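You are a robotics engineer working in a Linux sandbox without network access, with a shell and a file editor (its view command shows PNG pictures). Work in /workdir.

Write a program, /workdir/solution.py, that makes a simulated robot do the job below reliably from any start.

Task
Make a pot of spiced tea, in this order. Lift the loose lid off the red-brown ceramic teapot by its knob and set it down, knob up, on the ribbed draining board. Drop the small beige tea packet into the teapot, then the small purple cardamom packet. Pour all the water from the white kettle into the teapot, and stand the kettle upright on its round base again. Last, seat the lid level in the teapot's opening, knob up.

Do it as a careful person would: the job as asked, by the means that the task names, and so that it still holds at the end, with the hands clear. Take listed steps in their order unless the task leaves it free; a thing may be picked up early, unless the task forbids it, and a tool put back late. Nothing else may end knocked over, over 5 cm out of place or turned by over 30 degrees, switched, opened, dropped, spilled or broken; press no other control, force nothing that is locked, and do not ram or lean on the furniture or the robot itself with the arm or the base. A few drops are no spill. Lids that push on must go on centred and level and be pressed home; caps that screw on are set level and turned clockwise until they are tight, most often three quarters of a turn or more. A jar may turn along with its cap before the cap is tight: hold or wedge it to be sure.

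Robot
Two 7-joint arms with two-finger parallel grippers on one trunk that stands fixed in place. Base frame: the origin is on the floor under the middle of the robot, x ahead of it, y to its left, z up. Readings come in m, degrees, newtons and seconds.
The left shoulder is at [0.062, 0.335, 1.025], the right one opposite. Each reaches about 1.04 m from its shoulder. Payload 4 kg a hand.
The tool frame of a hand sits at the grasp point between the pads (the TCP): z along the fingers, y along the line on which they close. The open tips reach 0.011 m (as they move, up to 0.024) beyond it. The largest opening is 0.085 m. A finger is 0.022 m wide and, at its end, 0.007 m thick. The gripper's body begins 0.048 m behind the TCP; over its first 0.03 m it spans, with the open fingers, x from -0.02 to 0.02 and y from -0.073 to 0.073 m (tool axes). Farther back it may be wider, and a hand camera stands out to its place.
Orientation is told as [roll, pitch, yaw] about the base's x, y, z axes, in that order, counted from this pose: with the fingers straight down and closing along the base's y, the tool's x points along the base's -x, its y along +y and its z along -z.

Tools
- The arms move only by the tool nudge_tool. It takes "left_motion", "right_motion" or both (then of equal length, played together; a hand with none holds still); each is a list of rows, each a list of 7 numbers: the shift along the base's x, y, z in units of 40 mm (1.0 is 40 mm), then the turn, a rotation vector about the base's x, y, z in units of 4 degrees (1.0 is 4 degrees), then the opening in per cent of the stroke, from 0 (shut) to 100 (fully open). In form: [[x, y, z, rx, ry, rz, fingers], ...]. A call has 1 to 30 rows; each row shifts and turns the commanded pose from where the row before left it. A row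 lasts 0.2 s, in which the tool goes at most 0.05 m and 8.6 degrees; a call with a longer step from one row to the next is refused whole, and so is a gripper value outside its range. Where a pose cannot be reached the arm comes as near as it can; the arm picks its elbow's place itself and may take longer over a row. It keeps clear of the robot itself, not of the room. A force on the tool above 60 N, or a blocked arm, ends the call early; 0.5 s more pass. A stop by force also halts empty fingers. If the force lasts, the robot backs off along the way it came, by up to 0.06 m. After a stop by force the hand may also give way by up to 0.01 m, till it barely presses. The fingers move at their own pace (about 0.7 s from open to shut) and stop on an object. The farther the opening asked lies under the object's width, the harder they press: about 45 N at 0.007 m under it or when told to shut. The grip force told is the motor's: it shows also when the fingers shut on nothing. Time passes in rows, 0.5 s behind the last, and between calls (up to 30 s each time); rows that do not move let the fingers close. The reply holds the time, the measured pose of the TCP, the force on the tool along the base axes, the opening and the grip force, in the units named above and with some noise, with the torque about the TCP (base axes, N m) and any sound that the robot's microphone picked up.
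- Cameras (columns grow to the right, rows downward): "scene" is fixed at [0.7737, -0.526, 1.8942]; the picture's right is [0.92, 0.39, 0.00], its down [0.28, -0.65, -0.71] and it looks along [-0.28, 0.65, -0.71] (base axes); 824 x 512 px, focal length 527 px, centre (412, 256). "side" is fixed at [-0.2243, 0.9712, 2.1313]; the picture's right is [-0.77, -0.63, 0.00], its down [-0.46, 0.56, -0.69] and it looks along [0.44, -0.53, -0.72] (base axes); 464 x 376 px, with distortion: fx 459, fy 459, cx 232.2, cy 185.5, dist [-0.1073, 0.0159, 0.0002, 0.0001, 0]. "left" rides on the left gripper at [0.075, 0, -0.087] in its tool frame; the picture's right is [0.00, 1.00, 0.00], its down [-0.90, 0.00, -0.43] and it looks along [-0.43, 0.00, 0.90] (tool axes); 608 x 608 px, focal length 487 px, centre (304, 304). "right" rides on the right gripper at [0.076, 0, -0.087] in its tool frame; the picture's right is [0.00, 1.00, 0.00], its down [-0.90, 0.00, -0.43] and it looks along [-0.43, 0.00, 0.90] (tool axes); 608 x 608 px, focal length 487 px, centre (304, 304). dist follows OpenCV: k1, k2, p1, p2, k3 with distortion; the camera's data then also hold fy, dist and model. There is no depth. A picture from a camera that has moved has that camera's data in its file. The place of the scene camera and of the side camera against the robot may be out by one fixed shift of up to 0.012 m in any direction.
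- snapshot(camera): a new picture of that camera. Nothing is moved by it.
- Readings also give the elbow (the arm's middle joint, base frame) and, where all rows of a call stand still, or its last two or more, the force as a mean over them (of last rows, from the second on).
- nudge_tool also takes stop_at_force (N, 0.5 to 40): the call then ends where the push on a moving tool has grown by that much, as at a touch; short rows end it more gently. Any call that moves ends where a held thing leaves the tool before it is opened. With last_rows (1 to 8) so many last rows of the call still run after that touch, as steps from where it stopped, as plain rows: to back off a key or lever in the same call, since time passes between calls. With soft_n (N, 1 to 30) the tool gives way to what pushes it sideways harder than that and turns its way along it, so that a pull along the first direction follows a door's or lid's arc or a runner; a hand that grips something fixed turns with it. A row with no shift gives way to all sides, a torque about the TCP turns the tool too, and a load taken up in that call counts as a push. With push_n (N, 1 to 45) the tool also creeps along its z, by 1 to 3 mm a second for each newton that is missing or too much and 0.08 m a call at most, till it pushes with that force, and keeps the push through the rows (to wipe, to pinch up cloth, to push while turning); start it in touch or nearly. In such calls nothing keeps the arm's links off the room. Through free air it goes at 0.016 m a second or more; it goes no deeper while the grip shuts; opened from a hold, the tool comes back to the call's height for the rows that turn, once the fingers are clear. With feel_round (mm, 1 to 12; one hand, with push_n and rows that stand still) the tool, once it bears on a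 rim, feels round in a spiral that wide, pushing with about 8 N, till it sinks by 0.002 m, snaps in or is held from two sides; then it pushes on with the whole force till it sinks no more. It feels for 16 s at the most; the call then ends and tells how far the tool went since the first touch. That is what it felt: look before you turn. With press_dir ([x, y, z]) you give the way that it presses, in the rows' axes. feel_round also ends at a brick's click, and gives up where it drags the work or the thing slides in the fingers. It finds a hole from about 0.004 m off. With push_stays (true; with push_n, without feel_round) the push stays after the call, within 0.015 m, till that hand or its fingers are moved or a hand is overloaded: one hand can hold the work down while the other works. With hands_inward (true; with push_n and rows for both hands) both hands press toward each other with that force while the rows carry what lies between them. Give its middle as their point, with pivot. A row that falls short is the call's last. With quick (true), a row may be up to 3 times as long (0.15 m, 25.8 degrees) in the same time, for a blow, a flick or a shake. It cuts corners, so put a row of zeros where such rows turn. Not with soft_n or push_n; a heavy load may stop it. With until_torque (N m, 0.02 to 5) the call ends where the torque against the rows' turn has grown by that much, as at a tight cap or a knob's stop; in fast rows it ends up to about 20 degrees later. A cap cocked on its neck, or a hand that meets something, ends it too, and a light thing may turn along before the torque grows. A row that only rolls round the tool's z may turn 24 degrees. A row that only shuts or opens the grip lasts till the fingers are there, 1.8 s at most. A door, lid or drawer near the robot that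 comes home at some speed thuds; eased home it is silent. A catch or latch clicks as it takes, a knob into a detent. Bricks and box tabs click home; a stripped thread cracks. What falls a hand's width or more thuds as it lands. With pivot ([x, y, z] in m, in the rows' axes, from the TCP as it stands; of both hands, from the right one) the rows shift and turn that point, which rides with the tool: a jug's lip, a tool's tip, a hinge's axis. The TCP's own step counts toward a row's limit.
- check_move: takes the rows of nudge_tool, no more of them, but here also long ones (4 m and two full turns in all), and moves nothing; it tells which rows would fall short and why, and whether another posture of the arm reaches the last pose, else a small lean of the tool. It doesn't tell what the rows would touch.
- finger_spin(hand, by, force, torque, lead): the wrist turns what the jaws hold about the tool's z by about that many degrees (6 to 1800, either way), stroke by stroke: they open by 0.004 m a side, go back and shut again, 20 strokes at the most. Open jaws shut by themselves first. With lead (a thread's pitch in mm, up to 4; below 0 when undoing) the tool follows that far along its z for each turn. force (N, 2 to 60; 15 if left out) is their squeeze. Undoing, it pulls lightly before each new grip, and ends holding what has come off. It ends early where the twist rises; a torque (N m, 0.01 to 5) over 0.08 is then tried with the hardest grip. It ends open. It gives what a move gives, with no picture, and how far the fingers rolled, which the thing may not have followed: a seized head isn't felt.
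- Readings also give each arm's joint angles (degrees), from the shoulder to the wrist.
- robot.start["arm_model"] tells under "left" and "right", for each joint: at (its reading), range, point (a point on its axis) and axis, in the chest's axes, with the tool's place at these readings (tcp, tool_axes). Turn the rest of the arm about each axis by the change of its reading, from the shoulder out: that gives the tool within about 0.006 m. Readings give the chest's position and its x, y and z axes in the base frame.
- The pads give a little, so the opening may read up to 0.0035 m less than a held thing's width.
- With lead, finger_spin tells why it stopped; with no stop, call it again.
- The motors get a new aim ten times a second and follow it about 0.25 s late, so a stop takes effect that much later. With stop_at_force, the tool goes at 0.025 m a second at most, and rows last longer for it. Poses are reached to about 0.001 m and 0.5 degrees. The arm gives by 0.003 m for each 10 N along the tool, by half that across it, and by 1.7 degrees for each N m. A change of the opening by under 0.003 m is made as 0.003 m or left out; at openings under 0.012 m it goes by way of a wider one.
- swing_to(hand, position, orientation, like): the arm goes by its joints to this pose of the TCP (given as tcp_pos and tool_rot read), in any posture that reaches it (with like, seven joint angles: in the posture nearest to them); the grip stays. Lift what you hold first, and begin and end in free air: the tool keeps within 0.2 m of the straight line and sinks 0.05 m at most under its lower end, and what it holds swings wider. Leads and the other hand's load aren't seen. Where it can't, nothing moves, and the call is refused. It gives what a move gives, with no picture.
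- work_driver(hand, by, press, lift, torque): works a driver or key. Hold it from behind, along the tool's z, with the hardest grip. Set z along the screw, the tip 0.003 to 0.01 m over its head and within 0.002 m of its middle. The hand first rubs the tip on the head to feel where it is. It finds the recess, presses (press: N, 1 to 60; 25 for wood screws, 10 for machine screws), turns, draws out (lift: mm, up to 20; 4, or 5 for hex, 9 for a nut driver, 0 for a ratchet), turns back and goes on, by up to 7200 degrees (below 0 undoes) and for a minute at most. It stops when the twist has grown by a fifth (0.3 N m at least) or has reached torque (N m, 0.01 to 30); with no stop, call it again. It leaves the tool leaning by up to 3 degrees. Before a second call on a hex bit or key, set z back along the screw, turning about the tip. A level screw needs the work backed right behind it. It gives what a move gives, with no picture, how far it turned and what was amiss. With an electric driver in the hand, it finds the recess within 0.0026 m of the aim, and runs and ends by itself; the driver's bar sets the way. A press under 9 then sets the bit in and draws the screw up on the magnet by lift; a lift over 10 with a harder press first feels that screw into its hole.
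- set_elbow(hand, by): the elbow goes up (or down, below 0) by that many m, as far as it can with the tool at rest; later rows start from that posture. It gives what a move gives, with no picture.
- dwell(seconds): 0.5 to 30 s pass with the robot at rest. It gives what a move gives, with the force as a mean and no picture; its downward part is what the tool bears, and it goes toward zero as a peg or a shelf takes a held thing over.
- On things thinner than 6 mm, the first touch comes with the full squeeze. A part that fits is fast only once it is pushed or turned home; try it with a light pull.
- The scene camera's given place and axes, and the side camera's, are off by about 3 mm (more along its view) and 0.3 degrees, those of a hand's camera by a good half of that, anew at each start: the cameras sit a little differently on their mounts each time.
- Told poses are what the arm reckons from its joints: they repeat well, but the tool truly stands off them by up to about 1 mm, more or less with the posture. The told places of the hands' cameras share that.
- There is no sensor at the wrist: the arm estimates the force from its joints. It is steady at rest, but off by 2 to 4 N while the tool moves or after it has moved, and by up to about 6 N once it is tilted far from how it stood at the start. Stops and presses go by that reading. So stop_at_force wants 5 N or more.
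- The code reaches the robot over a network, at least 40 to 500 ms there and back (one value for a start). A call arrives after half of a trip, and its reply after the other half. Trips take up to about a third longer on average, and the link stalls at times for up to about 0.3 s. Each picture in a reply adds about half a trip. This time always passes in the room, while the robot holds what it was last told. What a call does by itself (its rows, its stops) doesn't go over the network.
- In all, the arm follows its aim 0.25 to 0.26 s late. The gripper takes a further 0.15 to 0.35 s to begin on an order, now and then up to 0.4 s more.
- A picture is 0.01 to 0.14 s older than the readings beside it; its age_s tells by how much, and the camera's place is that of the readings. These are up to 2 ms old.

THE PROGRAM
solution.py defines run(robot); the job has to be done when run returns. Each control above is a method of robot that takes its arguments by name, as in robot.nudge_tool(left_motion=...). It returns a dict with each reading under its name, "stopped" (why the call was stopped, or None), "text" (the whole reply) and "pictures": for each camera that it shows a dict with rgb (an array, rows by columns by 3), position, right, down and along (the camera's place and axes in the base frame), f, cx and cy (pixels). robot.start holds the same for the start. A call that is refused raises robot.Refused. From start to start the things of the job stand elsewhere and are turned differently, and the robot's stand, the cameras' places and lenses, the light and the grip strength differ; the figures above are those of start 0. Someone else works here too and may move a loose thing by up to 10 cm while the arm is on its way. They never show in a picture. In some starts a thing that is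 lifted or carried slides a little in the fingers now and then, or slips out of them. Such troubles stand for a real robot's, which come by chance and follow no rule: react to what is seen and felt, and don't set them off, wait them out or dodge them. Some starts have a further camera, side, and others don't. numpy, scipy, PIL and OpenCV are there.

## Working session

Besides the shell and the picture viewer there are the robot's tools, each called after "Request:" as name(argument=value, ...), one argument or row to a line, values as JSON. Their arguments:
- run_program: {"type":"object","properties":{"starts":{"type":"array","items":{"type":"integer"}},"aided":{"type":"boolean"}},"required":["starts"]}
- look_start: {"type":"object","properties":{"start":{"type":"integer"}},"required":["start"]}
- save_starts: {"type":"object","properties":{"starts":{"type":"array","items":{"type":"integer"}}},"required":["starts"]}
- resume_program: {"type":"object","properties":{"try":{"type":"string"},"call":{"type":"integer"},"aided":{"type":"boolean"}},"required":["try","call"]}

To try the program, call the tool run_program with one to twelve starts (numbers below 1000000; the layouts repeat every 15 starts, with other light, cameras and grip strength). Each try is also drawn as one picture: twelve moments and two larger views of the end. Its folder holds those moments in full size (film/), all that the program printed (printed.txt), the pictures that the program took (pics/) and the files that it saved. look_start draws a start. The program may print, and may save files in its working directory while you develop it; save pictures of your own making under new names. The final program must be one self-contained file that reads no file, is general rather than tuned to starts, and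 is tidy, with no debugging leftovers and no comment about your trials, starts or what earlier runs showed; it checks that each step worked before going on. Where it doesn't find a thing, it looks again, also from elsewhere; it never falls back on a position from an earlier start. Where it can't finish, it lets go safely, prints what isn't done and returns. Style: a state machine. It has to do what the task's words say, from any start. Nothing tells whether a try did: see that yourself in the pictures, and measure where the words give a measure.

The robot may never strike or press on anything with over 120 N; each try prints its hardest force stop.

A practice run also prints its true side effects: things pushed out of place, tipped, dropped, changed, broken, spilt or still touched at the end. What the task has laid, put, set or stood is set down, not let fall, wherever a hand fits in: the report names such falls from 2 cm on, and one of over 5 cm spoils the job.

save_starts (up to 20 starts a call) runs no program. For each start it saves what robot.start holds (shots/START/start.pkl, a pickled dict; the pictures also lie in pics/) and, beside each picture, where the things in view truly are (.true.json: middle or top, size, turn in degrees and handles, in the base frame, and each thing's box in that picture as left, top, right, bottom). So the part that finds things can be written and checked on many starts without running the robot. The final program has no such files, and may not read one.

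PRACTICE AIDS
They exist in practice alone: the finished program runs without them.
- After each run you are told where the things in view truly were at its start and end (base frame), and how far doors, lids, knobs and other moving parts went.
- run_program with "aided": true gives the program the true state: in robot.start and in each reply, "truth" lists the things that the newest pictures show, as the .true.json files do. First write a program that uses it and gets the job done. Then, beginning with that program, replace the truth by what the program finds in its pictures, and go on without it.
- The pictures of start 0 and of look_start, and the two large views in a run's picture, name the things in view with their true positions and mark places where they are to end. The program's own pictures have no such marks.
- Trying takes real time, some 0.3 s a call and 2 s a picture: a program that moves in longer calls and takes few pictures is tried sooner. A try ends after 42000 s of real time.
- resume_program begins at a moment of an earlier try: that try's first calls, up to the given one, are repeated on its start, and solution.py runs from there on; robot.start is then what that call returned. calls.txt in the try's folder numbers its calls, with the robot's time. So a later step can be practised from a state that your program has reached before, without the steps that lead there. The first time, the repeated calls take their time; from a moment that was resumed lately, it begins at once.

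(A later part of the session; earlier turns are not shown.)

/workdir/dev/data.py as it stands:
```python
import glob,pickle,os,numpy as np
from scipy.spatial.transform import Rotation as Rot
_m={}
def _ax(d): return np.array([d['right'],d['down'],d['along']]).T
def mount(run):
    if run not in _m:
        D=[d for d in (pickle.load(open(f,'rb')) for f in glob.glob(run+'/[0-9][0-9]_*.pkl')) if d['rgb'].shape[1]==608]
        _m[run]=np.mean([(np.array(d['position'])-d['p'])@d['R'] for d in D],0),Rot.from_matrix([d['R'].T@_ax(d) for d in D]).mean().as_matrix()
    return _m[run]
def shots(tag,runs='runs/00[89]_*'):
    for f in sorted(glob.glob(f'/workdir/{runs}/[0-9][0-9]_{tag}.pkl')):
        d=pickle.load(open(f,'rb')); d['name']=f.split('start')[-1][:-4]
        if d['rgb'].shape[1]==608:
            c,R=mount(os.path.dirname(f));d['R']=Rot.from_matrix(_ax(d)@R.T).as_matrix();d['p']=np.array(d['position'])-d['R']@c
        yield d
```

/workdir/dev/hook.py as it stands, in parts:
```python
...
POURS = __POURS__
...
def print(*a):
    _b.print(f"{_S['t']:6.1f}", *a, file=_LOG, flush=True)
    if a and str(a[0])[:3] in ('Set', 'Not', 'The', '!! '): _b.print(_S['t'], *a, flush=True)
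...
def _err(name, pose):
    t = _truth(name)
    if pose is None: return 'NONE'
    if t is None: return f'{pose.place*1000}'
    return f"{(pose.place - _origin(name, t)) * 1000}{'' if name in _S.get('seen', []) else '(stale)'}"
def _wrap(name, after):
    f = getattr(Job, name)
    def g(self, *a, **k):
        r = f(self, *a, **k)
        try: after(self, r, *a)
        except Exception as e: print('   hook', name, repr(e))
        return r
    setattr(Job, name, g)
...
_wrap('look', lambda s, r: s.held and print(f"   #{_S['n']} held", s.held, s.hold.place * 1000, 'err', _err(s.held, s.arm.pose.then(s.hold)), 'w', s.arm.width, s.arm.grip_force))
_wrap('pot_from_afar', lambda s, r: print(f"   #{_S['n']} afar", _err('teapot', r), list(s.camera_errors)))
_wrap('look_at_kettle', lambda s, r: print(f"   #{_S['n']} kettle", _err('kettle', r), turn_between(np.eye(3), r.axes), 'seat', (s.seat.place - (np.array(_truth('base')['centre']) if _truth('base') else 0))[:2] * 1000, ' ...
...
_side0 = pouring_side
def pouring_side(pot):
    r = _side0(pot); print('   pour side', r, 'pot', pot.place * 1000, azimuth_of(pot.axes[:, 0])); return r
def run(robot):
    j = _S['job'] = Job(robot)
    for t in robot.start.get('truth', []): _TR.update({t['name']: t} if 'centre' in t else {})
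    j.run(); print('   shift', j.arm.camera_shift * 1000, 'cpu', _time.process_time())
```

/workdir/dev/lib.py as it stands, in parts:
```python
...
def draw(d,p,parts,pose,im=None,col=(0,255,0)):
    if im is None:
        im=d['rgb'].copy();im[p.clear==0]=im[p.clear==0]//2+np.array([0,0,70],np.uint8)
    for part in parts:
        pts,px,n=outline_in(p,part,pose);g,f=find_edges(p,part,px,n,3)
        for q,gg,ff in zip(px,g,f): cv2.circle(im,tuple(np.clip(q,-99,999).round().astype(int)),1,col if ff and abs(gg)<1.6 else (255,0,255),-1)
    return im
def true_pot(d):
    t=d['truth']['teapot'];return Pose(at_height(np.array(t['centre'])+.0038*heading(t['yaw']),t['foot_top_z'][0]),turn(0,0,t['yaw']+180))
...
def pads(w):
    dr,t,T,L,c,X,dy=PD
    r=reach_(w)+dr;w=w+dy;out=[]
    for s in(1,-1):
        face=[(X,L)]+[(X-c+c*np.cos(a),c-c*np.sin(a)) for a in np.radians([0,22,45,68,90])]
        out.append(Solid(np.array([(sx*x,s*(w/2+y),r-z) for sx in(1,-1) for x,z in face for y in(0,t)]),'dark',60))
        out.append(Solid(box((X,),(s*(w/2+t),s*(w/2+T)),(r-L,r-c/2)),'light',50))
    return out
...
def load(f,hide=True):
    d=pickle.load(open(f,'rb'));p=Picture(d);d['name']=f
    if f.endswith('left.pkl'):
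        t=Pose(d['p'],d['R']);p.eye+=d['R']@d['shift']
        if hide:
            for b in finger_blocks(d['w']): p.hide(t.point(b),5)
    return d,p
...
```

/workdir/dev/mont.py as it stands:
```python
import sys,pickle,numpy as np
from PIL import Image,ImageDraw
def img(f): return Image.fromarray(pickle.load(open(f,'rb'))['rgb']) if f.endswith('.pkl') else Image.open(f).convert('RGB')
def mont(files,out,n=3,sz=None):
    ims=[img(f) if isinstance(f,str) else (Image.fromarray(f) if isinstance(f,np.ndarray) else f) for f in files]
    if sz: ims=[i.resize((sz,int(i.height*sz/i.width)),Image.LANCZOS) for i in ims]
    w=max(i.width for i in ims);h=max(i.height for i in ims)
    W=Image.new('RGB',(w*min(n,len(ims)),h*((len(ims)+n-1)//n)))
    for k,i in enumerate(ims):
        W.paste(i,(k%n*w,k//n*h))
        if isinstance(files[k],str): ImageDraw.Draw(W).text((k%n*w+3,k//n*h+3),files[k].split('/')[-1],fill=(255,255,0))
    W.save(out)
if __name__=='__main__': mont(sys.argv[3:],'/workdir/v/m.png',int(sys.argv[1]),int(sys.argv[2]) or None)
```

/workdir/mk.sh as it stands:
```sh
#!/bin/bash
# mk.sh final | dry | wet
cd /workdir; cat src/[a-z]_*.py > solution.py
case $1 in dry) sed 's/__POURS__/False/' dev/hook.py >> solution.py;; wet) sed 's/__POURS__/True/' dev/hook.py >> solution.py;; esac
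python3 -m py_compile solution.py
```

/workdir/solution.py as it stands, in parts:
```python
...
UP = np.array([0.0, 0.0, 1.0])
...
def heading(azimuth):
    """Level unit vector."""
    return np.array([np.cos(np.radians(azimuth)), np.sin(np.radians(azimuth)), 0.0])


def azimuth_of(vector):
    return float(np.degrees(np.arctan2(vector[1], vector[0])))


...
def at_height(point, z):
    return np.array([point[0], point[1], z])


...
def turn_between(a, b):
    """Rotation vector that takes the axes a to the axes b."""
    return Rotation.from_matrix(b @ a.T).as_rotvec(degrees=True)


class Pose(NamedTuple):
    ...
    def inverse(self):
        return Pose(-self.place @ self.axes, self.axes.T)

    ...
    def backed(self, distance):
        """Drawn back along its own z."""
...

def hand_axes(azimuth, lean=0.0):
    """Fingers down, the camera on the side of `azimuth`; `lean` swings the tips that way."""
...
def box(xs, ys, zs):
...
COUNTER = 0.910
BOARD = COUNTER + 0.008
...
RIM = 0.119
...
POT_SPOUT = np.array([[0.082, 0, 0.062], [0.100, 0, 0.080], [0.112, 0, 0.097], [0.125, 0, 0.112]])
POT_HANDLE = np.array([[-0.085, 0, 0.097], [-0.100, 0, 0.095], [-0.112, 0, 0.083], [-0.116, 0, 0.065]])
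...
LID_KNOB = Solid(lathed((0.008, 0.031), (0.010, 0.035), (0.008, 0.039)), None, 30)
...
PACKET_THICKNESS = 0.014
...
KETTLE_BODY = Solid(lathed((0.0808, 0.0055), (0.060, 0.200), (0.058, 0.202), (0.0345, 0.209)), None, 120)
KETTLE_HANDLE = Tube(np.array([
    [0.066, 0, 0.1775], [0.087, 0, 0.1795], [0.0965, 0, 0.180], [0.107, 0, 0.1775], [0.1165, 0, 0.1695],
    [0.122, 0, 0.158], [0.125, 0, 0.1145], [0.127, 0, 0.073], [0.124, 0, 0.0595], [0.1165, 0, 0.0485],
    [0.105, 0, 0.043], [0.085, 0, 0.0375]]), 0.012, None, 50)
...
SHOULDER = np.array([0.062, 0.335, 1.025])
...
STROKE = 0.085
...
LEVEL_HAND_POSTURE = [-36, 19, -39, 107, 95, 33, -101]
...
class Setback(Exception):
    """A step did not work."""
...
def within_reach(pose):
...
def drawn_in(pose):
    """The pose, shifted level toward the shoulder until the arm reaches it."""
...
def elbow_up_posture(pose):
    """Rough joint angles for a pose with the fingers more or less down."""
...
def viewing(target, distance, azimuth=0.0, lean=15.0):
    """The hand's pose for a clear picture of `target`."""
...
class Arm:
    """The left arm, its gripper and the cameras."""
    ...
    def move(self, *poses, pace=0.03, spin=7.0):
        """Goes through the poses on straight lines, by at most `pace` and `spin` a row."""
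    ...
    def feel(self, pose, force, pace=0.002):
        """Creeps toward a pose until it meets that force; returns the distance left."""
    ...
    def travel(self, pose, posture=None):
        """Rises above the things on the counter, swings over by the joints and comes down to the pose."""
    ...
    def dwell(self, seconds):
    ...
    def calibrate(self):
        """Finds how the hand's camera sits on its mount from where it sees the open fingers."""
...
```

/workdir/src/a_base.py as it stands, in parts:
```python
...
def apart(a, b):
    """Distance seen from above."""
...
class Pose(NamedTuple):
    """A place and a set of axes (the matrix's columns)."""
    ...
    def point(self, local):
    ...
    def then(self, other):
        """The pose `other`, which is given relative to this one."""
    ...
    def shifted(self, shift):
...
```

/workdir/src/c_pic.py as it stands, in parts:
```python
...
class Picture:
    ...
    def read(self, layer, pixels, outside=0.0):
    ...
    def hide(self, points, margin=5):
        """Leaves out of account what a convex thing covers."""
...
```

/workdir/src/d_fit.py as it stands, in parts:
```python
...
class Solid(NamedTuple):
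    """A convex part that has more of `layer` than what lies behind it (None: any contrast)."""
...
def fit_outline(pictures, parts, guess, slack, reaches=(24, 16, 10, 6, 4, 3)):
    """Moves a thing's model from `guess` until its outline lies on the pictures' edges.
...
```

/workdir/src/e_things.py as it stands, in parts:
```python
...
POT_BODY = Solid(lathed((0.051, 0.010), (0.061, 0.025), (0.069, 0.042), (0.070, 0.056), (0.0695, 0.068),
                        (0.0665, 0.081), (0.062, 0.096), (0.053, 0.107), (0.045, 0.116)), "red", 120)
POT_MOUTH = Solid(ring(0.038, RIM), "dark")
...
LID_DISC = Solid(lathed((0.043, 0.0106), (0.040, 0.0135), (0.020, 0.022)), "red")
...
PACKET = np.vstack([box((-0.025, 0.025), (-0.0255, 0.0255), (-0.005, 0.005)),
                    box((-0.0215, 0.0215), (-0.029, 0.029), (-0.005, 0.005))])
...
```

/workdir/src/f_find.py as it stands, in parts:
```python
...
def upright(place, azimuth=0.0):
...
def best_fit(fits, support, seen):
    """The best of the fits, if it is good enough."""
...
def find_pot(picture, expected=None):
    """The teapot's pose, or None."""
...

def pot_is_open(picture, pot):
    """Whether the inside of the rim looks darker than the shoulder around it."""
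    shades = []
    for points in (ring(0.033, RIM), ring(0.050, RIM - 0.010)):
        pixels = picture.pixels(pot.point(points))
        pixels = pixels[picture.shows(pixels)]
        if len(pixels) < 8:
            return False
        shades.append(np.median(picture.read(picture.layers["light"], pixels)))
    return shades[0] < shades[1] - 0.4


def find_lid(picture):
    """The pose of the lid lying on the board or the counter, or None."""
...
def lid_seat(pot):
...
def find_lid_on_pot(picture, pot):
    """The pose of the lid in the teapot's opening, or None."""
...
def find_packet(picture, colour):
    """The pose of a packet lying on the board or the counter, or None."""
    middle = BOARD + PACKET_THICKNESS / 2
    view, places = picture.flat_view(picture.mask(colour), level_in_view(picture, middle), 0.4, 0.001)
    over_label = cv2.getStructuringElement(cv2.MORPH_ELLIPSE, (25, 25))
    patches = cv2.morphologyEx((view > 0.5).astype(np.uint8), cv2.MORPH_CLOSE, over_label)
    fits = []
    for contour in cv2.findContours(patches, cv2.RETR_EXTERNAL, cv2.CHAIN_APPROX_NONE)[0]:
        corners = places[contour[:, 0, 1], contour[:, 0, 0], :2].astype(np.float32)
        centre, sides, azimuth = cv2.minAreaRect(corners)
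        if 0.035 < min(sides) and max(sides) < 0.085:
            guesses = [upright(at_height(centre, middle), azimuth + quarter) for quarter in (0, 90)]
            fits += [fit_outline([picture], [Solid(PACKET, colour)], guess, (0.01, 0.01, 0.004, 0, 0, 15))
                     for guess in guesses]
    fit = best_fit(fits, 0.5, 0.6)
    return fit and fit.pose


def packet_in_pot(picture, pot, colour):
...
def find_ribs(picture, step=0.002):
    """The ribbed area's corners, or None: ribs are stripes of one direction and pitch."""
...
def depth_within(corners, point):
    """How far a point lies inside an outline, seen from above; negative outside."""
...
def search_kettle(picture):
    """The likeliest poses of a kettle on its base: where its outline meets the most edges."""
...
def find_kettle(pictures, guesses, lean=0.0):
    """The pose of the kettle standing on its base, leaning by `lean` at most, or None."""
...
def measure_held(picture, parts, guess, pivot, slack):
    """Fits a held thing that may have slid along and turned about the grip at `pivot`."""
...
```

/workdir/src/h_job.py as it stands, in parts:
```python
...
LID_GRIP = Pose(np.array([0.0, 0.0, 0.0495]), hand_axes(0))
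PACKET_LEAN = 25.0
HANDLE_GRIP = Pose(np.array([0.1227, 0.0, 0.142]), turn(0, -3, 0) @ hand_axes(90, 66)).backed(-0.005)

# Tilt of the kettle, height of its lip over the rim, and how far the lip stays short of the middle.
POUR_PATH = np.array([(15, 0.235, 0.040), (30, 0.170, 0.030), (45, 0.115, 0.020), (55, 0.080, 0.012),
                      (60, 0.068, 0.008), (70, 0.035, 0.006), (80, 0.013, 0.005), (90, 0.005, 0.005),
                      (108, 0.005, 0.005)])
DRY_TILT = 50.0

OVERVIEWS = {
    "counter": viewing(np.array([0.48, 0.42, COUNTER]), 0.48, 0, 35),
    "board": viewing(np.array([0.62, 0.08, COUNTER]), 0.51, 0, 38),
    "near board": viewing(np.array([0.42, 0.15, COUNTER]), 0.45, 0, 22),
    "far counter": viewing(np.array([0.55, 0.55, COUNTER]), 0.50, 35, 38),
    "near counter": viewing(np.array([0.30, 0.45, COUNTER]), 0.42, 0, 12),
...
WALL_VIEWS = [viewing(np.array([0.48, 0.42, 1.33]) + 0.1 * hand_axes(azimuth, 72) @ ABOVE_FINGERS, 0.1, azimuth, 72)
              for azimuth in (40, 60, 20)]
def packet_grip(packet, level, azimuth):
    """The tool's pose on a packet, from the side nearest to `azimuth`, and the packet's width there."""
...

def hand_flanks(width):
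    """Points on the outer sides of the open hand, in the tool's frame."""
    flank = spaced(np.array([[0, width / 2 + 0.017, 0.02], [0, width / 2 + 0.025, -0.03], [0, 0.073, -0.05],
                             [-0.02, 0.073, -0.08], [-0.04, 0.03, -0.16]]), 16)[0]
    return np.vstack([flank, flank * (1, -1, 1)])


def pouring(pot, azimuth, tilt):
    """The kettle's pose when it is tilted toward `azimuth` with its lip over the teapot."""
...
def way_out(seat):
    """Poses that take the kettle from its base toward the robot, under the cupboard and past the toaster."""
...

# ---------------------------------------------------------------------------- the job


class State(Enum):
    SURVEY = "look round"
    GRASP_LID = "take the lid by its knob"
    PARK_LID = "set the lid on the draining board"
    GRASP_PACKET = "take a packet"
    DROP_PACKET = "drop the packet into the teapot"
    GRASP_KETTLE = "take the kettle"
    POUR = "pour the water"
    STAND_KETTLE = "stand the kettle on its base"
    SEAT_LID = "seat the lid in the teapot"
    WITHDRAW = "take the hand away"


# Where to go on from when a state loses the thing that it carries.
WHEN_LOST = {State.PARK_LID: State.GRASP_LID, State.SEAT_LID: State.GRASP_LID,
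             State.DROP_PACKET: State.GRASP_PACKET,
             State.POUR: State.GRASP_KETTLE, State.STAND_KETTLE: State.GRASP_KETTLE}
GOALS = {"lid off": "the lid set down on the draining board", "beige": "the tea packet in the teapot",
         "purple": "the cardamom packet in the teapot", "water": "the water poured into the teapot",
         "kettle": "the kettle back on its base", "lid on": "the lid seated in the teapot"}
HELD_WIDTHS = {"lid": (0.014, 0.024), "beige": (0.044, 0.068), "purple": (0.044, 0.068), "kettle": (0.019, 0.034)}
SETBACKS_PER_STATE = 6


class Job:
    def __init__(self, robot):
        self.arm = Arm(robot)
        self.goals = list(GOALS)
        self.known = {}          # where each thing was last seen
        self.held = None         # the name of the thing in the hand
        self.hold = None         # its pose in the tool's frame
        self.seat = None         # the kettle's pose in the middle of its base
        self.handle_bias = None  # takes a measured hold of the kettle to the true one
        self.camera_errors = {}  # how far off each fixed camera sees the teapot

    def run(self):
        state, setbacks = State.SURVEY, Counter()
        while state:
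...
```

View /workdir/v/a.png

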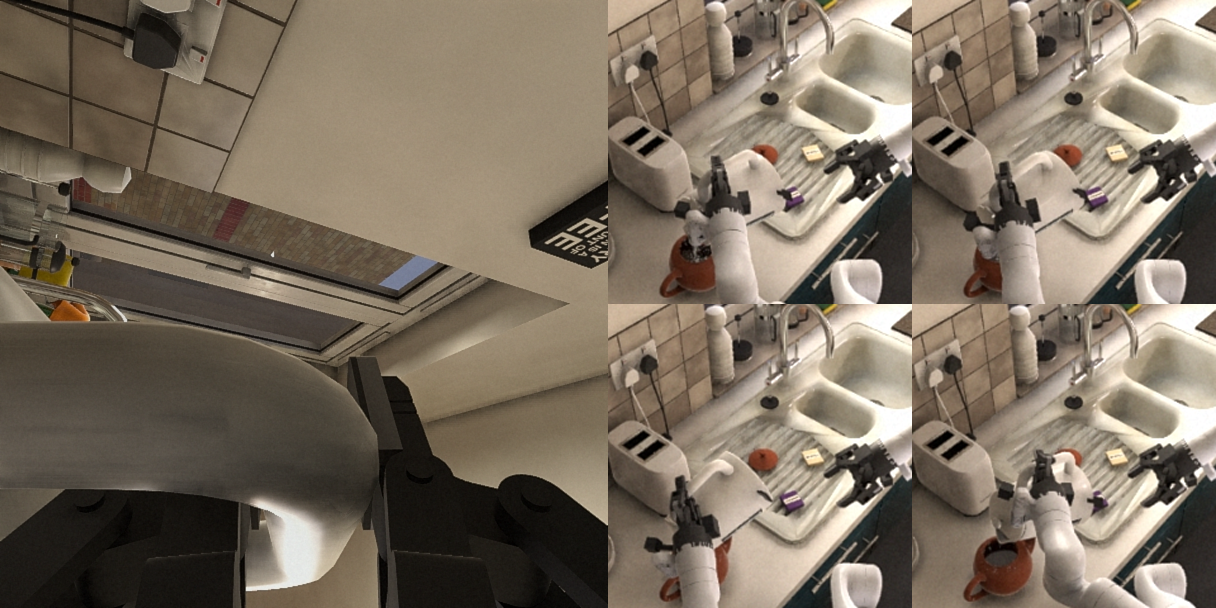

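```bash
cd /workdir && python3 - <<'E'
p='src/f_find.py'; s=open(p).read()
s=s.replace('''    over_label = cv2.getStructuringElement(cv2.MORPH_ELLIPSE, (25, 25))
    patches = cv2.morphologyEx((view > 0.5).astype(np.uint8), cv2.MORPH_CLOSE, over_label)
''','''    patches = cv2.morphologyEx((view > 0.5).astype(np.uint8), cv2.MORPH_OPEN, np.ones((6, 6), np.uint8))
    over_label = cv2.getStructuringElement(cv2.MORPH_ELLIPSE, (25, 25))
    patches = cv2.morphologyEx(patches, cv2.MORPH_CLOSE, over_label)
''')
open(p,'w').write(s)
E
cat > /tmp/t.py <<'E'
exec(open('/workdir/dev/lib.py').read())
d,p=load('runs/014_start33/011_grasp_packet_left.pkl');print(find_packet(p,'beige').place)
ims=[];S=[]
for f in sorted(glob.glob('runs/01[34]*/*_left.pkl')):
    d=pickle.load(open(f,'rb'))
    if d['held'] in (None,'kettle'): continue
    d,p=load(f);T=Pose(d['p'],d['R']);H=T.then(Pose(*d['hold']))
    part=LID_DISC if d['held']=='lid' else Solid(PACKET,d['held'])
    fit=measure_held(p,[part],H,T.place,(0.003, 0.002, 0.005, 3, 3, 0) if d['held']=='lid' else (0.005, 0.005, 0.004, 6, 6, 6))
    S.append((d['held'],round(fit.support,2),round(fit.seen,2)))
    if 'drop' in f and d['R'][2,2]>-.9:
        p.hide(fit.pose.point(part.points),8);P=true_pot(d)
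        out=[]
        for sh in [(0,0),(.012,0),(0,.012),(0,-.012),(.03,0),(0,.03),(0,-.03)]:
            g=P.shifted([*sh,0]);q=fit_outline([p],[POT_BODY],g,(.004,.004,.001,0,0,0),(16,10,6,4,3));out.append('%.2f/%2d'%(q.support,apart(q.pose.place,g.place)*1000))
        print(f[5:20],'seen %.2f'%q.seen,*out)
        ims.append(cv2.resize(draw(d,p,[POT_BODY,POT_MOUTH],P),(304,304),interpolation=cv2.INTER_AREA))
for n in('lid','beige','purple'): print(n,sorted(s[1] for s in S if s[0]==n)[:8],min(s[2] for s in S if s[0]==n))
cv2.imwrite('v/a.png',np.vstack([np.hstack(ims[0:8:2]),np.hstack(ims[9:16:2])])[...,::-1])
E
python3 /tmp/t.py
```

```text
[0.6 0.  0.9]
013_start28/014 seen 0.42 0.58/ 1 0.58/12 0.45/ 8 0.56/10 0.02/ 0 0.05/ 0 0.04/ 1
013_start28/022 seen 0.40 0.58/ 0 0.58/12 0.47/ 7 0.58/11 0.02/ 0 0.05/ 0 0.04/ 0
014_start29/014 seen 0.40 0.53/ 0 0.48/11 0.38/ 7 0.34/10 0.02/ 0 0.07/ 1 0.04/ 1
014_start29/022 seen 0.42 0.51/ 0 0.51/12 0.40/11 0.38/10 0.02/ 0 0.05/ 0 0.02/ 1
014_start30/014 seen 0.41 0.61/ 0 0.56/12 0.42/ 9 0.58/10 0.02/ 0 0.07/ 0 0.02/ 0
014_start30/022 seen 0.43 0.61/ 0 0.58/12 0.53/11 0.58/11 0.02/ 0 0.05/ 0 0.02/ 1
014_start31/014 seen 0.42 0.67/ 0 0.68/12 0.43/ 8 0.68/11 0.02/ 0 0.02/ 0 0.04/ 1
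014_start31/022 seen 0.43 0.67/ 0 0.69/12 0.46/ 8 0.66/10 0.03/ 1 0.03/ 3 0.04/ 1
014_start32/017 seen 0.39 0.46/ 1 0.03/ 0 0.46/ 8 0.51/11 0.02/ 0 0.06/ 0 0.04/ 2
014_start32/025 seen 0.41 0.49/ 1 0.05/ 0 0.49/ 8 0.52/11 0.02/ 0 0.06/ 0 0.04/ 2
014_start34/014 seen 0.42 0.45/ 0 0.08/ 2 0.42/ 9 0.48/ 8 0.03/ 1 0.04/ 0 0.02/ 4
014_start34/022 seen 0.44 0.50/ 0 0.06/ 2 0.42/ 9 0.45/ 9 0.03/ 0 0.03/ 0 0.02/ 3
014_start35/014 seen 0.45 0.39/ 1 0.06/ 1 0.28/ 4 0.26/10 0.02/ 0 0.08/ 1 0.02/ 3
014_start35/022 seen 0.44 0.42/ 1 0.06/ 2 0.28/ 5 0.37/10 0.02/ 0 0.05/ 1 0.06/ 3
014_start36/014 seen 0.43 0.58/ 1 0.58/11 0.46/11 0.58/10 0.02/ 0 0.06/ 0 0.02/ 0
014_start36/022 seen 0.44 0.59/ 1 0.59/11 0.53/12 0.56/10 0.02/ 0 0.08/ 0 0.02/ 0
lid [np.float64(0.42), np.float64(0.42), np.float64(0.44), np.float64(0.45), np.float64(0.48), np.float64(0.48), np.float64(0.52), np.float64(0.56)] 0.76
beige [np.float64(0.79), np.float64(0.81), np.float64(0.84), np.float64(0.84), np.float64(0.87), np.float64(0.87), np.float64(0.88), np.float64(0.89)] 0.66
purple [np.float64(0.93), np.float64(0.95), np.float64(0.95), np.float64(0.95), np.float64(0.96), np.float64(0.96), np.float64(0.96), np.float64(0.96)] 0.68
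```

View /workdir/v/a.png

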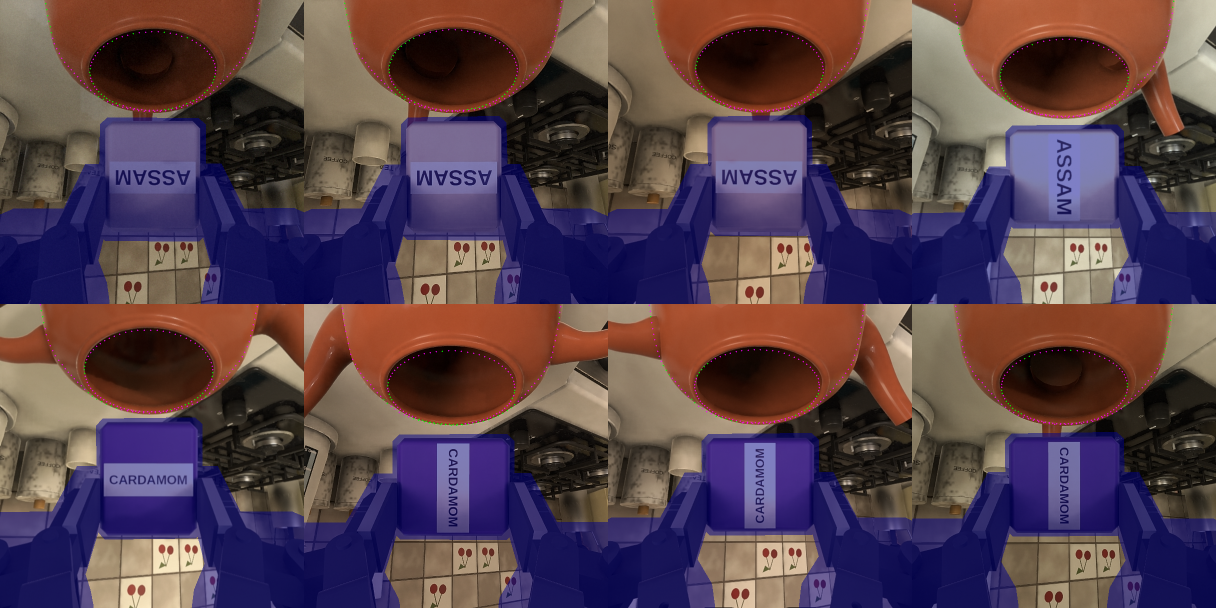

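```bash
cd /workdir && cp src/h_job.py dev/h_job_v1.txt && python3 - <<'E'
s=open('src/h_job.py').read()
head=s[:s.index('# ---------------------------------------------------------------------------- the job')]
head=head.replace('''PACKET_LEAN = 25.0
''','''PACKET_LEAN = 25.0
DROP_TILT = 60.0  # steep enough for the opening, flat enough not to land on its edge
''')
head=head.replace('''def hand_flanks(width):''','''def dipping(mouth, hold, depth):
    """The tool's pose that tilts the held packet and dips its lower edge into the middle of `mouth`."""
    face = hold.axes[:, 2]
    axes = hand_axes(-90, np.degrees(np.arctan2(face[0], -face[2])) - DROP_TILT)
    corners = hold.point(PACKET) @ axes.T
    middle = (corners.min(axis=0) + corners.max(axis=0)) / 2
    return Pose(mouth - at_height(middle, corners[:, 2].min() + depth), axes)


def hand_flanks(width):''')
open('src/h_job.py','w').write(head)
open('src/i_job.py','w').write('''# ---------------------------------------------------------------------------- the job


class State(Enum):
    SURVEY = "look round"
    GRASP_LID = "take the lid by its knob"
    PARK_LID = "set the lid on the draining board"
    CHECK_PARKED_LID = "check the lid on the draining board"
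    GRASP_PACKET = "take a packet"
    DROP_PACKET = "drop the packet into the teapot"
    CHECK_PACKET = "check the packet in the teapot"
    GRASP_KETTLE = "take the kettle"
    POUR = "pour the water"
    STAND_KETTLE = "stand the kettle on its base"
    CHECK_KETTLE = "check the kettle on its base"
    CHECK_WATER = "check the water in the teapot"
    SEAT_LID = "seat the lid in the teapot"
    CHECK_SEATED_LID = "check the lid in the teapot"
    WITHDRAW = "take the hand away"


class Goal(NamedTuple):
    words: str
    thing: str
    grasp: State
    carry: State


LID_OFF = Goal("the lid set down on the draining board", "lid", State.GRASP_LID, State.PARK_LID)
TEA_IN = Goal("the tea packet in the teapot", "beige", State.GRASP_PACKET, State.DROP_PACKET)
SPICE_IN = Goal("the cardamom packet in the teapot", "purple", State.GRASP_PACKET, State.DROP_PACKET)
WATER_IN = Goal("the water poured into the teapot", "kettle", State.GRASP_KETTLE, State.POUR)
KETTLE_BACK = Goal("the kettle back on its base", "kettle", State.GRASP_KETTLE, State.STAND_KETTLE)
LID_ON = Goal("the lid seated in the teapot", "lid", State.GRASP_LID, State.SEAT_LID)

HELD_WIDTHS = {"lid": (0.014, 0.024), "beige": (0.044, 0.068), "purple": (0.044, 0.068), "kettle": (0.019, 0.036)}
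TRIES_PER_STATE = 8


class Job:
    """The state machine: each State is a method that returns the next one or raises Setback."""

    def __init__(self, robot):
        self.arm = Arm(robot)
        self.goals = [LID_OFF, TEA_IN, SPICE_IN, WATER_IN, KETTLE_BACK, LID_ON]
        self.unseen = []         # goals that were worked through, but whose result no picture shows
        self.known = {}          # where each thing was last seen
        self.pot_afar = {}       # where each fixed camera saw the teapot at that time
        self.held = None         # the name of the thing in the hand
        self.hold = None         # its pose in the tool's frame
        self.seat = None         # the kettle's pose in the middle of its base
        self.handle_bias = None  # takes a measured hold of the kettle to the true one
        self.side = None         # the azimuth toward which the kettle is tilted

    def run(self):
        state, tries = State.SURVEY, Counter()
        while state:
            tries[state, len(self.goals)] += 1
            if tries[state, len(self.goals)] > TRIES_PER_STATE:
                self.give_up()
                break
            try:
                state = getattr(self, state.name.lower())()
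            except Setback as setback:
                print(f"Setback while trying to {state.value}: {setback}")
                state = self.recover(state)
        for goal in self.unseen:
            print(f"Not confirmed by a picture: {goal.words}")
        for goal in self.goals:
            print(f"Not done: {goal.words}")
        if not self.goals:
            print("The tea is made.")

    def due(self):
        """The state that the first open goal asks for."""
        if not self.goals:
            return State.WITHDRAW
        return self.goals[0].carry if self.held else self.goals[0].grasp

    def goal_reached(self):
        self.goals.pop(0)
        return self.due()

    # ---- seeing

    def see(self, name, picture):
        """Looks for a thing in a picture."""
        if name == "ribs":
            return find_ribs(picture)
        if name in ("beige", "purple"):
            return find_packet(picture, name)
        pot = find_pot(picture, self.known.get("teapot"))
        if name == "teapot":
            return pot
        if pot is None or pot_is_open(picture, pot):
            return find_lid(picture)
        return find_lid_on_pot(picture, pot) or find_lid(picture) or lid_seat(pot)

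    def look(self):
        """A picture from the hand, in which a held lid or packet is measured and then left out."""
        picture = self.arm.look()
        if self.held:
            self.check_grip()
            part = LID_DISC if self.held == "lid" else Solid(PACKET, self.held)
            slack = (0.003, 0.002, 0.005, 3, 3, 0) if self.held == "lid" else (0.005, 0.005, 0.004, 6, 6, 6)
            fit = measure_held(picture, [part], self.carried(), self.arm.pose.place, slack)
            if fit.support > 0.6:
                self.hold = self.arm.pose.inverse().then(fit.pose)
            picture.hide(self.carried().point(part.points), 8)
        return picture

    def locate(self, name):
        """Where a thing is: where it was last seen, else where a search finds it."""
        if self.known.get(name) is None:
            self.known[name] = self.search(name)
        if self.known[name] is None:
            raise Setback(f"{name}: found nowhere")
        return self.known[name]

    def search(self, name):
        first = "counter" if name == "teapot" or (name == "lid" and LID_OFF in self.goals) else "board"
        for view in sorted(OVERVIEWS, key=lambda view: view != first):
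            self.arm.travel(OVERVIEWS[view])
            found = self.see(name, self.look())
            if found is not None:
                return found
        sightings = (self.see(name, self.arm.look(camera)) for camera in self.arm.fixed_cameras)
        return next((found for found in sightings if found is not None), None)

    def confirm(self, name, picture, tolerance):
        """Takes a thing's place from a new picture; it has to be about where it was."""
        before, now = self.known[name], self.see(name, picture)
        self.known[name] = now
        if now is None:
            raise Setback(f"{name}: not where it was")
        if apart(before.place, now.place) > tolerance:
            raise Setback(f"{name}: moved by {apart(before.place, now.place):.3f} m")
        return now

    def look_into_pot(self):
        self.arm.travel(viewing(self.locate("teapot").point([0, 0, RIM]), 0.24, -90))
        picture = self.look()
        self.confirm("teapot", picture, 0.05)
        return picture

    def check_pot_below(self):
        """Makes sure, with the hand close over it, that the teapot is still there."""
        if not pot_stands_at(self.look(), self.known["teapot"]):
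            raise Setback("teapot: not under the hand")

    def pot_from_afar(self):
        """Where the fixed cameras see the teapot."""
        sightings = {}
        for camera in self.arm.fixed_cameras:
            picture = self.arm.look(camera)
            if self.held:
                picture.hide(self.carried().point(KETTLE_BODY.points))
            sightings[camera] = find_pot(picture, self.pot_afar.get(camera, self.known["teapot"]))
        return {camera: pot for camera, pot in sightings.items() if pot is not None}

    def pot_has_moved(self):
        shifts = [apart(pot.place, self.pot_afar[camera].place)
                  for camera, pot in self.pot_from_afar().items() if camera in self.pot_afar]
        return min(shifts, default=0.0) > 0.008

    def look_at_kettle(self):
        self.arm.grip(STROKE)
        for view in WALL_VIEWS:
            self.arm.travel(view, LEVEL_HAND_POSTURE)
            picture = self.look()
            kettle = self.seat and find_kettle([picture], [self.seat], lean=3)
            kettle = kettle or find_kettle([picture], search_kettle(picture), lean=3 if self.seat else 0)
            if kettle is not None:
                return kettle
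        raise Setback("kettle: found nowhere")

    def measure_kettle(self):
        """Finds from its handle how the kettle hangs in the hand."""
        self.check_grip()
        picture = self.arm.look(fingers_in_front=False)
        handle = KETTLE_HANDLE._replace(count=120)
        fits = [measure_held(picture, [handle], self.carried().shifted(slide * UP), self.arm.pose.place,
                             (0.0015, 0.004, 0.006, 3, 4, 4)) for slide in (0.0, -0.007, 0.007)]
        fit = best_fit(fits, 0.5, 0.3)
        if fit is not None:
            measured = self.arm.pose.inverse().then(fit.pose)
            self.handle_bias = self.handle_bias or measured.inverse().then(self.hold)
            self.hold = measured.then(self.handle_bias)

    # ---- handling

    def holding(self):
        low, high = HELD_WIDTHS.get(self.held, (0.0, 0.0))
        return low < self.arm.width < high and self.arm.grip_force > 2.0

    def check_grip(self):
        if not self.holding():
            raise Setback(f"{self.held}: not in the fingers")

    def carried(self):
        """The held thing's pose."""
        return self.arm.pose.then(self.hold)

    def tool_for(self, pose):
        """The tool's pose that brings the held thing to `pose`."""
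        return pose.then(self.hold.inverse())

    def take(self, name, grip, opening):
        """Goes the last way to `grip` and closes on the thing."""
        if self.arm.feel(grip, 20, pace=0.005) > 0.004 and self.arm.feel(grip, 20) > 0.004:
            raise Setback(f"{name}: something is in the way of the fingers")
        self.arm.grip(opening)
        self.held, self.hold = name, self.arm.pose.inverse().then(self.known.pop(name))
        self.check_grip()

    def lower_onto(self, pose, force):
        """Lowers the held thing until it bears; returns whether that is as low as `pose`."""
        self.arm.move(self.tool_for(pose.shifted(0.014 * UP)), pace=0.012)
        goal = self.tool_for(pose.shifted(-0.004 * UP))
        bears_low = self.arm.feel(goal, force) < 0.0065 or self.arm.feel(goal, force) < 0.009
        self.check_grip()
        return bears_low

    def release(self, opening):
        self.arm.grip(opening)
        self.held = None

    def clutter(self, but=None):
        """Points on the loose things whose places are known."""
        shapes = {"teapot": np.vstack([POT_BODY.points, POT_SPOUT, POT_HANDLE, POT_SPOUT * (-1, 1, 1)]),
                  "lid": np.vstack([LID_DISC.points, LID_KNOB.points]), "beige": PACKET, "purple": PACKET}
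        return np.vstack([np.zeros(3)] + [self.known[name].point(points) for name, points in shapes.items()
                                          if name != but and self.known.get(name) is not None])

    def free_spot(self):
        """A place well within the ribs, in easy reach and clear of the other things."""
        ribs, clutter = self.locate("ribs"), self.clutter()
        low, high = ribs.min(axis=0)[0], ribs.max(axis=0)[0]

        def merit(spot):
            room, depth = apart(clutter, spot).min(), depth_within(ribs, spot)
            return (min(room, 0.11) + 3 * min(room, 0.06) + 3 * min(depth, 0.06) + 0.2 * depth
                    - 0.05 * apart(spot, SHOULDER) - 2 * max(0, apart(spot, SHOULDER) - 0.58))
        return max(box(np.arange(low[0], high[0], 0.01), np.arange(low[1], high[1], 0.01), [BOARD]), key=merit)

    def set_on_ribs(self):
        """Sets the held lid or packet down on a free part of the draining board."""
        name = self.held
        azimuth = azimuth_of(hand_axes(0) @ self.hold.axes[:, 0])
        places = (self.carried().place, self.free_spot() - 0.05 * heading(0))
        self.arm.move(*(drawn_in(self.tool_for(upright(at_height(place, COUNTER + RIM + 0.03), azimuth)))
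                        for place in places))
        picture = self.look()
        for packet in {"beige", "purple"} - {name}:
            self.known[packet] = self.see(packet, picture) or self.known.get(packet)
        rest = upright(self.free_spot() + (0.0 if name == "lid" else PACKET_THICKNESS / 2) * UP, azimuth)
        self.arm.move(self.tool_for(rest.shifted(0.04 * UP)))
        self.look()
        if not self.lower_onto(rest, 8):
            self.known["beige"] = self.known["purple"] = None
            raise Setback(f"{name}: something lies under it")
        self.known[name] = self.carried()
        self.release(self.arm.width + 0.03)
        self.arm.move(drawn_in(self.arm.pose.backed(0.10)))

    def packet_side(self, name):
        """The azimuth from which the hand has the most room at a packet."""
        packet, ribs, clutter = self.known[name], self.locate("ribs"), self.clutter(but=name)

        def crowding(azimuth):
            grip, width = packet_grip(packet, BOARD, azimuth)
            flanks = grip.point(hand_flanks(width))
            room = np.linalg.norm(flanks[:, None] - clutter, axis=2).min()
            overhang = np.mean([max(0.0, -depth_within(ribs, point)) for point in flanks])
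            roll = abs(elbow_up_posture(grip)[6])
            return ((not within_reach(grip)) + (not within_reach(grip.backed(0.05))) + (roll > 150)
                    + 10 * max(0.0, 0.025 - room) + overhang + 1e-4 * roll)
        return min(azimuth_of(packet.axes[:, 0]) + np.arange(0, 360, 90), key=crowding)

    def level_under(self, packet):
        off_board = depth_within(self.known["ribs"], packet.place) < -0.045
        return COUNTER if off_board and packet.place[2] - PACKET_THICKNESS / 2 < BOARD - 0.0045 else BOARD

    def carry_kettle(self, poses):
        self.arm.move(*map(self.tool_for, poses), pace=0.025, spin=4)
        self.check_grip()

    def square_hold(self):
        """The kettle's hold once it is well tilted: its weight then lays the handle flat against the pads."""
        slide = self.hold.inverse().place[2] - HANDLE_GRIP.place[2]
        return HANDLE_GRIP.shifted(slide * UP).inverse()

    def tilt_kettle(self, tilts, spin):
        holds = [self.hold if tilt < 35 else self.square_hold() for tilt in tilts]
        self.arm.move(*(pouring(self.known["teapot"], self.side, tilt).then(hold.inverse())
                        for tilt, hold in zip(tilts, holds)), pace=0.025, spin=spin)
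        self.check_grip()

    def right_kettle(self):
        """Takes a tilted kettle back along the pouring path."""
        axes = self.arm.pose.then(self.square_hold()).axes
        now = np.degrees(np.arctan2(axes[2, 0], axes[2, 2]))
        self.tilt_kettle([tilt for tilt in POUR_PATH[::-1, 0] if tilt < now - 2], spin=3)

    # ---- the states

    def survey(self):
        self.arm.grip(STROKE)
        calibrated = False
        for view, names in (("board", ("ribs", "beige", "purple")), ("counter", ("teapot", "lid"))):
            self.arm.travel(OVERVIEWS[view])
            calibrated = calibrated or self.arm.calibrate()
            picture = self.look()
            self.known.update({name: self.see(name, picture) for name in names})
        for name in ("ribs", "beige", "purple", "teapot"):
            self.locate(name)
        return self.due()

    def grasp_lid(self):
        lid = upright(self.locate("lid").place)
        self.arm.grip(0.05)
        self.arm.travel(lid.then(LID_GRIP).backed(0.10))
        lid = upright(self.confirm("lid", self.look(), 0.03).place)
        self.arm.move(drawn_in(lid.then(LID_GRIP).backed(0.035)))
        lid = self.known["lid"] = upright(self.confirm("lid", self.look(), 0.008).place)
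        self.take("lid", lid.then(LID_GRIP), 0.0)
        self.arm.move(drawn_in(self.arm.pose.backed(0.04)), pace=0.015)
        self.look()
        return self.due()

    def park_lid(self):
        self.set_on_ribs()
        return State.CHECK_PARKED_LID

    def check_parked_lid(self):
        self.known["lid"] = find_lid(self.look())
        if depth_within(self.known["ribs"], self.locate("lid").place) < 0.0:
            return State.GRASP_LID
        return self.goal_reached()

    def grasp_packet(self):
        name = self.goals[0].thing
        packet = self.locate(name)
        side = self.packet_side(name)
        grip, width = packet_grip(packet, BOARD, side)
        self.arm.grip(width + 0.02)
        self.arm.travel(grip.backed(0.11).shifted(0.05 * UP))
        grip, _ = packet_grip(self.confirm(name, self.look(), 0.02), BOARD, side)
        self.arm.move(drawn_in(grip.backed(0.045)))
        packet = self.confirm(name, self.look(), 0.008)
        grip, seen_width = packet_grip(packet, self.level_under(packet), side)
        if seen_width != width:
            raise Setback(f"{name}: turned")
        self.take(name, grip, width - 0.003)
        self.arm.move(drawn_in(grip.backed(0.06)), pace=0.02)
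        self.look()
        return self.due()

    def drop_packet(self):
        mouth = self.locate("teapot").point([0, 0, RIM])
        self.arm.travel(Pose(mouth + 0.145 * UP + 0.03 * heading(90), hand_axes(-90)))
        mouth = self.confirm("teapot", self.look(), 0.03).point([0, 0, RIM])
        self.arm.move(dipping(mouth, self.hold, -0.025))
        self.check_pot_below()
        self.arm.move(dipping(mouth, self.hold, -0.012), pace=0.012)
        dipped = dipping(mouth, self.hold, 0.012)
        if self.arm.feel(dipped, 8, pace=0.005) > 0.006 and self.arm.feel(dipped, 8) > 0.006:
            raise Setback("the packet does not go into the opening")
        self.check_grip()
        self.release(self.arm.width + 0.015)
        self.arm.move(self.arm.pose.shifted(0.05 * UP))
        return State.CHECK_PACKET

    def check_packet(self):
        name = self.goals[0].thing
        if not packet_in_pot(self.look_into_pot(), self.known["teapot"], name):
            self.known[name] = self.search(name)
            if self.known[name] is not None:
                return State.GRASP_PACKET
            self.unseen.append(self.goals[0])
            self.look_into_pot()
        self.pot_afar = self.pot_from_afar()
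        return self.goal_reached()

    def grasp_kettle(self):
        kettle = self.look_at_kettle()
        self.arm.grip(0.047)
        self.arm.travel(kettle.then(HANDLE_GRIP).backed(0.10), LEVEL_HAND_POSTURE)
        self.known["kettle"] = near = find_kettle([self.look()], [kettle])
        if near is None or apart(near.place, kettle.place) > 0.012:
            raise Setback("kettle: not where it was")
        grip = near.then(HANDLE_GRIP)
        self.arm.move(grip.backed(0.04), pace=0.02)
        self.take("kettle", grip, 0.0)
        self.seat = self.seat or near
        self.hold, self.handle_bias = HANDLE_GRIP.inverse(), None
        self.measure_kettle()
        self.arm.move(grip.shifted(0.05 * UP), pace=0.008)
        self.measure_kettle()
        return self.due()

    def pour(self):
        self.right_kettle()
        height = self.carried().place[2]
        self.carry_kettle([pose for pose in way_out(self.seat) if pose.place[2] > height - 0.02])
        self.measure_kettle()
        self.side = pouring_side(self.known["teapot"])
        for tilts in ((15,), (30, 45, 50), (55, 60)):
            if self.pot_has_moved():
                print("The teapot has moved: the kettle goes back until the hand has seen it again.")
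                return State.STAND_KETTLE
            self.tilt_kettle(tilts, spin=4 if tilts[0] < 55 else 1.5)
        if POURS:
            self.tilt_kettle(np.arange(63, 109, 3), spin=0.61)
            self.arm.dwell(3.0)
        self.check_grip()
        return self.goal_reached()

    def stand_kettle(self):
        self.right_kettle()
        height = self.carried().place[2]
        self.carry_kettle([pose for pose in way_out(self.seat)[:0:-1] if pose.place[2] < height + 0.04])
        for height in (0.05, 0.025):
            self.measure_kettle()
            self.carry_kettle([self.seat.shifted(height * UP)])
        self.measure_kettle()
        self.lower_onto(self.seat, 15)
        self.release(0.047)
        self.arm.move(self.arm.pose.backed(0.10), pace=0.02)
        return State.CHECK_KETTLE

    def check_kettle(self):
        kettle = self.look_at_kettle()
        if apart(kettle.place, self.seat.place) > 0.009 or kettle.axes[2, 2] < np.cos(np.radians(2.5)):
            return State.GRASP_KETTLE
        return State.CHECK_WATER

    def check_water(self):
        self.look_into_pot()
        self.pot_afar = self.pot_from_afar()
        return self.due() if WATER_IN in self.goals else self.goal_reached()

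    def seat_lid(self):
        hover = lid_seat(self.locate("teapot")).shifted(0.085 * UP - 0.045 * heading(0))
        self.arm.move(drawn_in(self.tool_for(upright(at_height(self.arm.pose.place, hover.place[2])))),
                      self.tool_for(hover))
        seat = lid_seat(self.confirm("teapot", self.look(), 0.025))
        self.arm.move(self.tool_for(seat.shifted(0.03 * UP)), pace=0.02)
        if not self.lower_onto(seat, 8):
            raise Setback("the lid does not go into the opening")
        self.check_pot_below()
        self.known["lid"] = seat
        self.release(0.05)
        self.arm.move(self.arm.pose.backed(0.10))
        return State.CHECK_SEATED_LID

    def check_seated_lid(self):
        self.arm.travel(lid_seat(self.locate("teapot")).then(LID_GRIP).backed(0.10))
        picture = self.look()
        pot = self.confirm("teapot", picture, 0.03)
        lid = find_lid_on_pot(picture, pot)
        if lid is None or apart(lid.place, pot.place) > 0.006:
            self.known["lid"] = None
            return State.GRASP_LID
        return self.goal_reached()

    def withdraw(self):
        self.arm.grip(STROKE)
        self.arm.travel(OVERVIEWS["near counter"])

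    # ---- trouble

    def recover(self, state):
        """Gets the hand into free air and tells the state to go on with."""
        with suppress(Setback):
            self.arm.dwell(0.5)
            if not self.holding():
                self.release(max(self.arm.opening, 0.047))
                self.arm.move(drawn_in(self.arm.pose.backed(0.08)), pace=0.02)
            elif self.held != "kettle":
                self.arm.move(drawn_in(self.arm.pose.shifted(0.03 * UP)), pace=0.015)
        only_looks = state is State.SURVEY or state.name.startswith("CHECK")
        return state if only_looks or (self.held and state is State.STAND_KETTLE) else self.due()

    def give_up(self):
        """Sets down what the hand holds and takes the hand away."""
        for _ in range(TRIES_PER_STATE):
            try:
                if self.held:
                    self.stand_kettle() if self.held == "kettle" else self.set_on_ribs()
                return self.withdraw()
            except Setback:
                self.recover(State.WITHDRAW)


def run(robot):
    Job(robot).run()
''')
p='src/f_find.py'; s=open(p).read()
s=s.replace('''def pot_is_open(picture, pot):''','''def pot_stands_at(picture, pot):
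    """Whether the teapot's outline is where it is expected; a part of it in view is enough."""
    fit = fit_outline([picture], [POT_BODY], pot, (0.004, 0.004, 0.001, 0, 0, 0), (16, 10, 6, 4, 3))
    return fit.support > 0.22 and apart(fit.pose.place, pot.place) < 0.007


def pot_is_open(picture, pot):''')
open(p,'w').write(s)
p='src/h_job.py'; s=open(p).read()
s=s.replace("DRY_TILT = 50.0\n","")
open(p,'w').write(s)
p='dev/hook.py'; s=open(p).read()
s=s.replace("""_wrap('pot_from_afar', lambda s, r: print(f"   #{_S['n']} afar", _err('teapot', r), list(s.camera_errors)))""",
"""_wrap('pot_from_afar', lambda s, r: print(f"   #{_S['n']} afar", {c: str((p.place - s.pot_afar[c].place)[:2] * 1000) if c in s.pot_afar else 'new' for c, p in r.items()}, 'of', len(s.arm.fixed_cameras)))
_stands0 = pot_stands_at
def pot_stands_at(picture, pot):
    f = fit_outline([picture], [POT_BODY], pot, (0.004, 0.004, 0.001, 0, 0, 0), (16, 10, 6, 4, 3))
    print(f"   #{_S['n']} stands {f.support:.2f} seen {f.seen:.2f}", (f.pose.place - pot.place) * 1000); return _stands0(picture, pot)""")
s=s.replace("""    r = _side0(pot); print(""","""    r = _side0(pot)
    try:
        a = _S['job'].arm; st = [pouring(pot, r, t).then(HANDLE_GRIP) for t in POUR_PATH[:, 0]]
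        rows = [[*(q.place - p.place) / 0.04, *turn_between(p.axes, q.axes) / 4, 0] for p, q in zip([a.pose, *st], st)]
        c = a.robot.check_move(left_motion=np.array(rows).tolist()); print('   check', {k: v for k, v in c.items() if k != 'pictures'})
    except Exception as e: print('   hook', repr(e))
    print(""")
open(p,'w').write(s)
E
./mk.sh wet; python3 -m pyflakes solution.py 2>/dev/null | head; grep -n "_call0\|return r" dev/hook.py | head
```

```text
18:_call0 = Arm._call
20:    r = _call0(self, control, **kw)
23:    return r
42:    return r
58:        return r
86:    print('   pour side', r, 'pot', pot.place * 1000, azimuth_of(pot.axes[:, 0])); return r
```

```bash
cd /workdir && ./mk.sh dry
```

```text
(no output)
```

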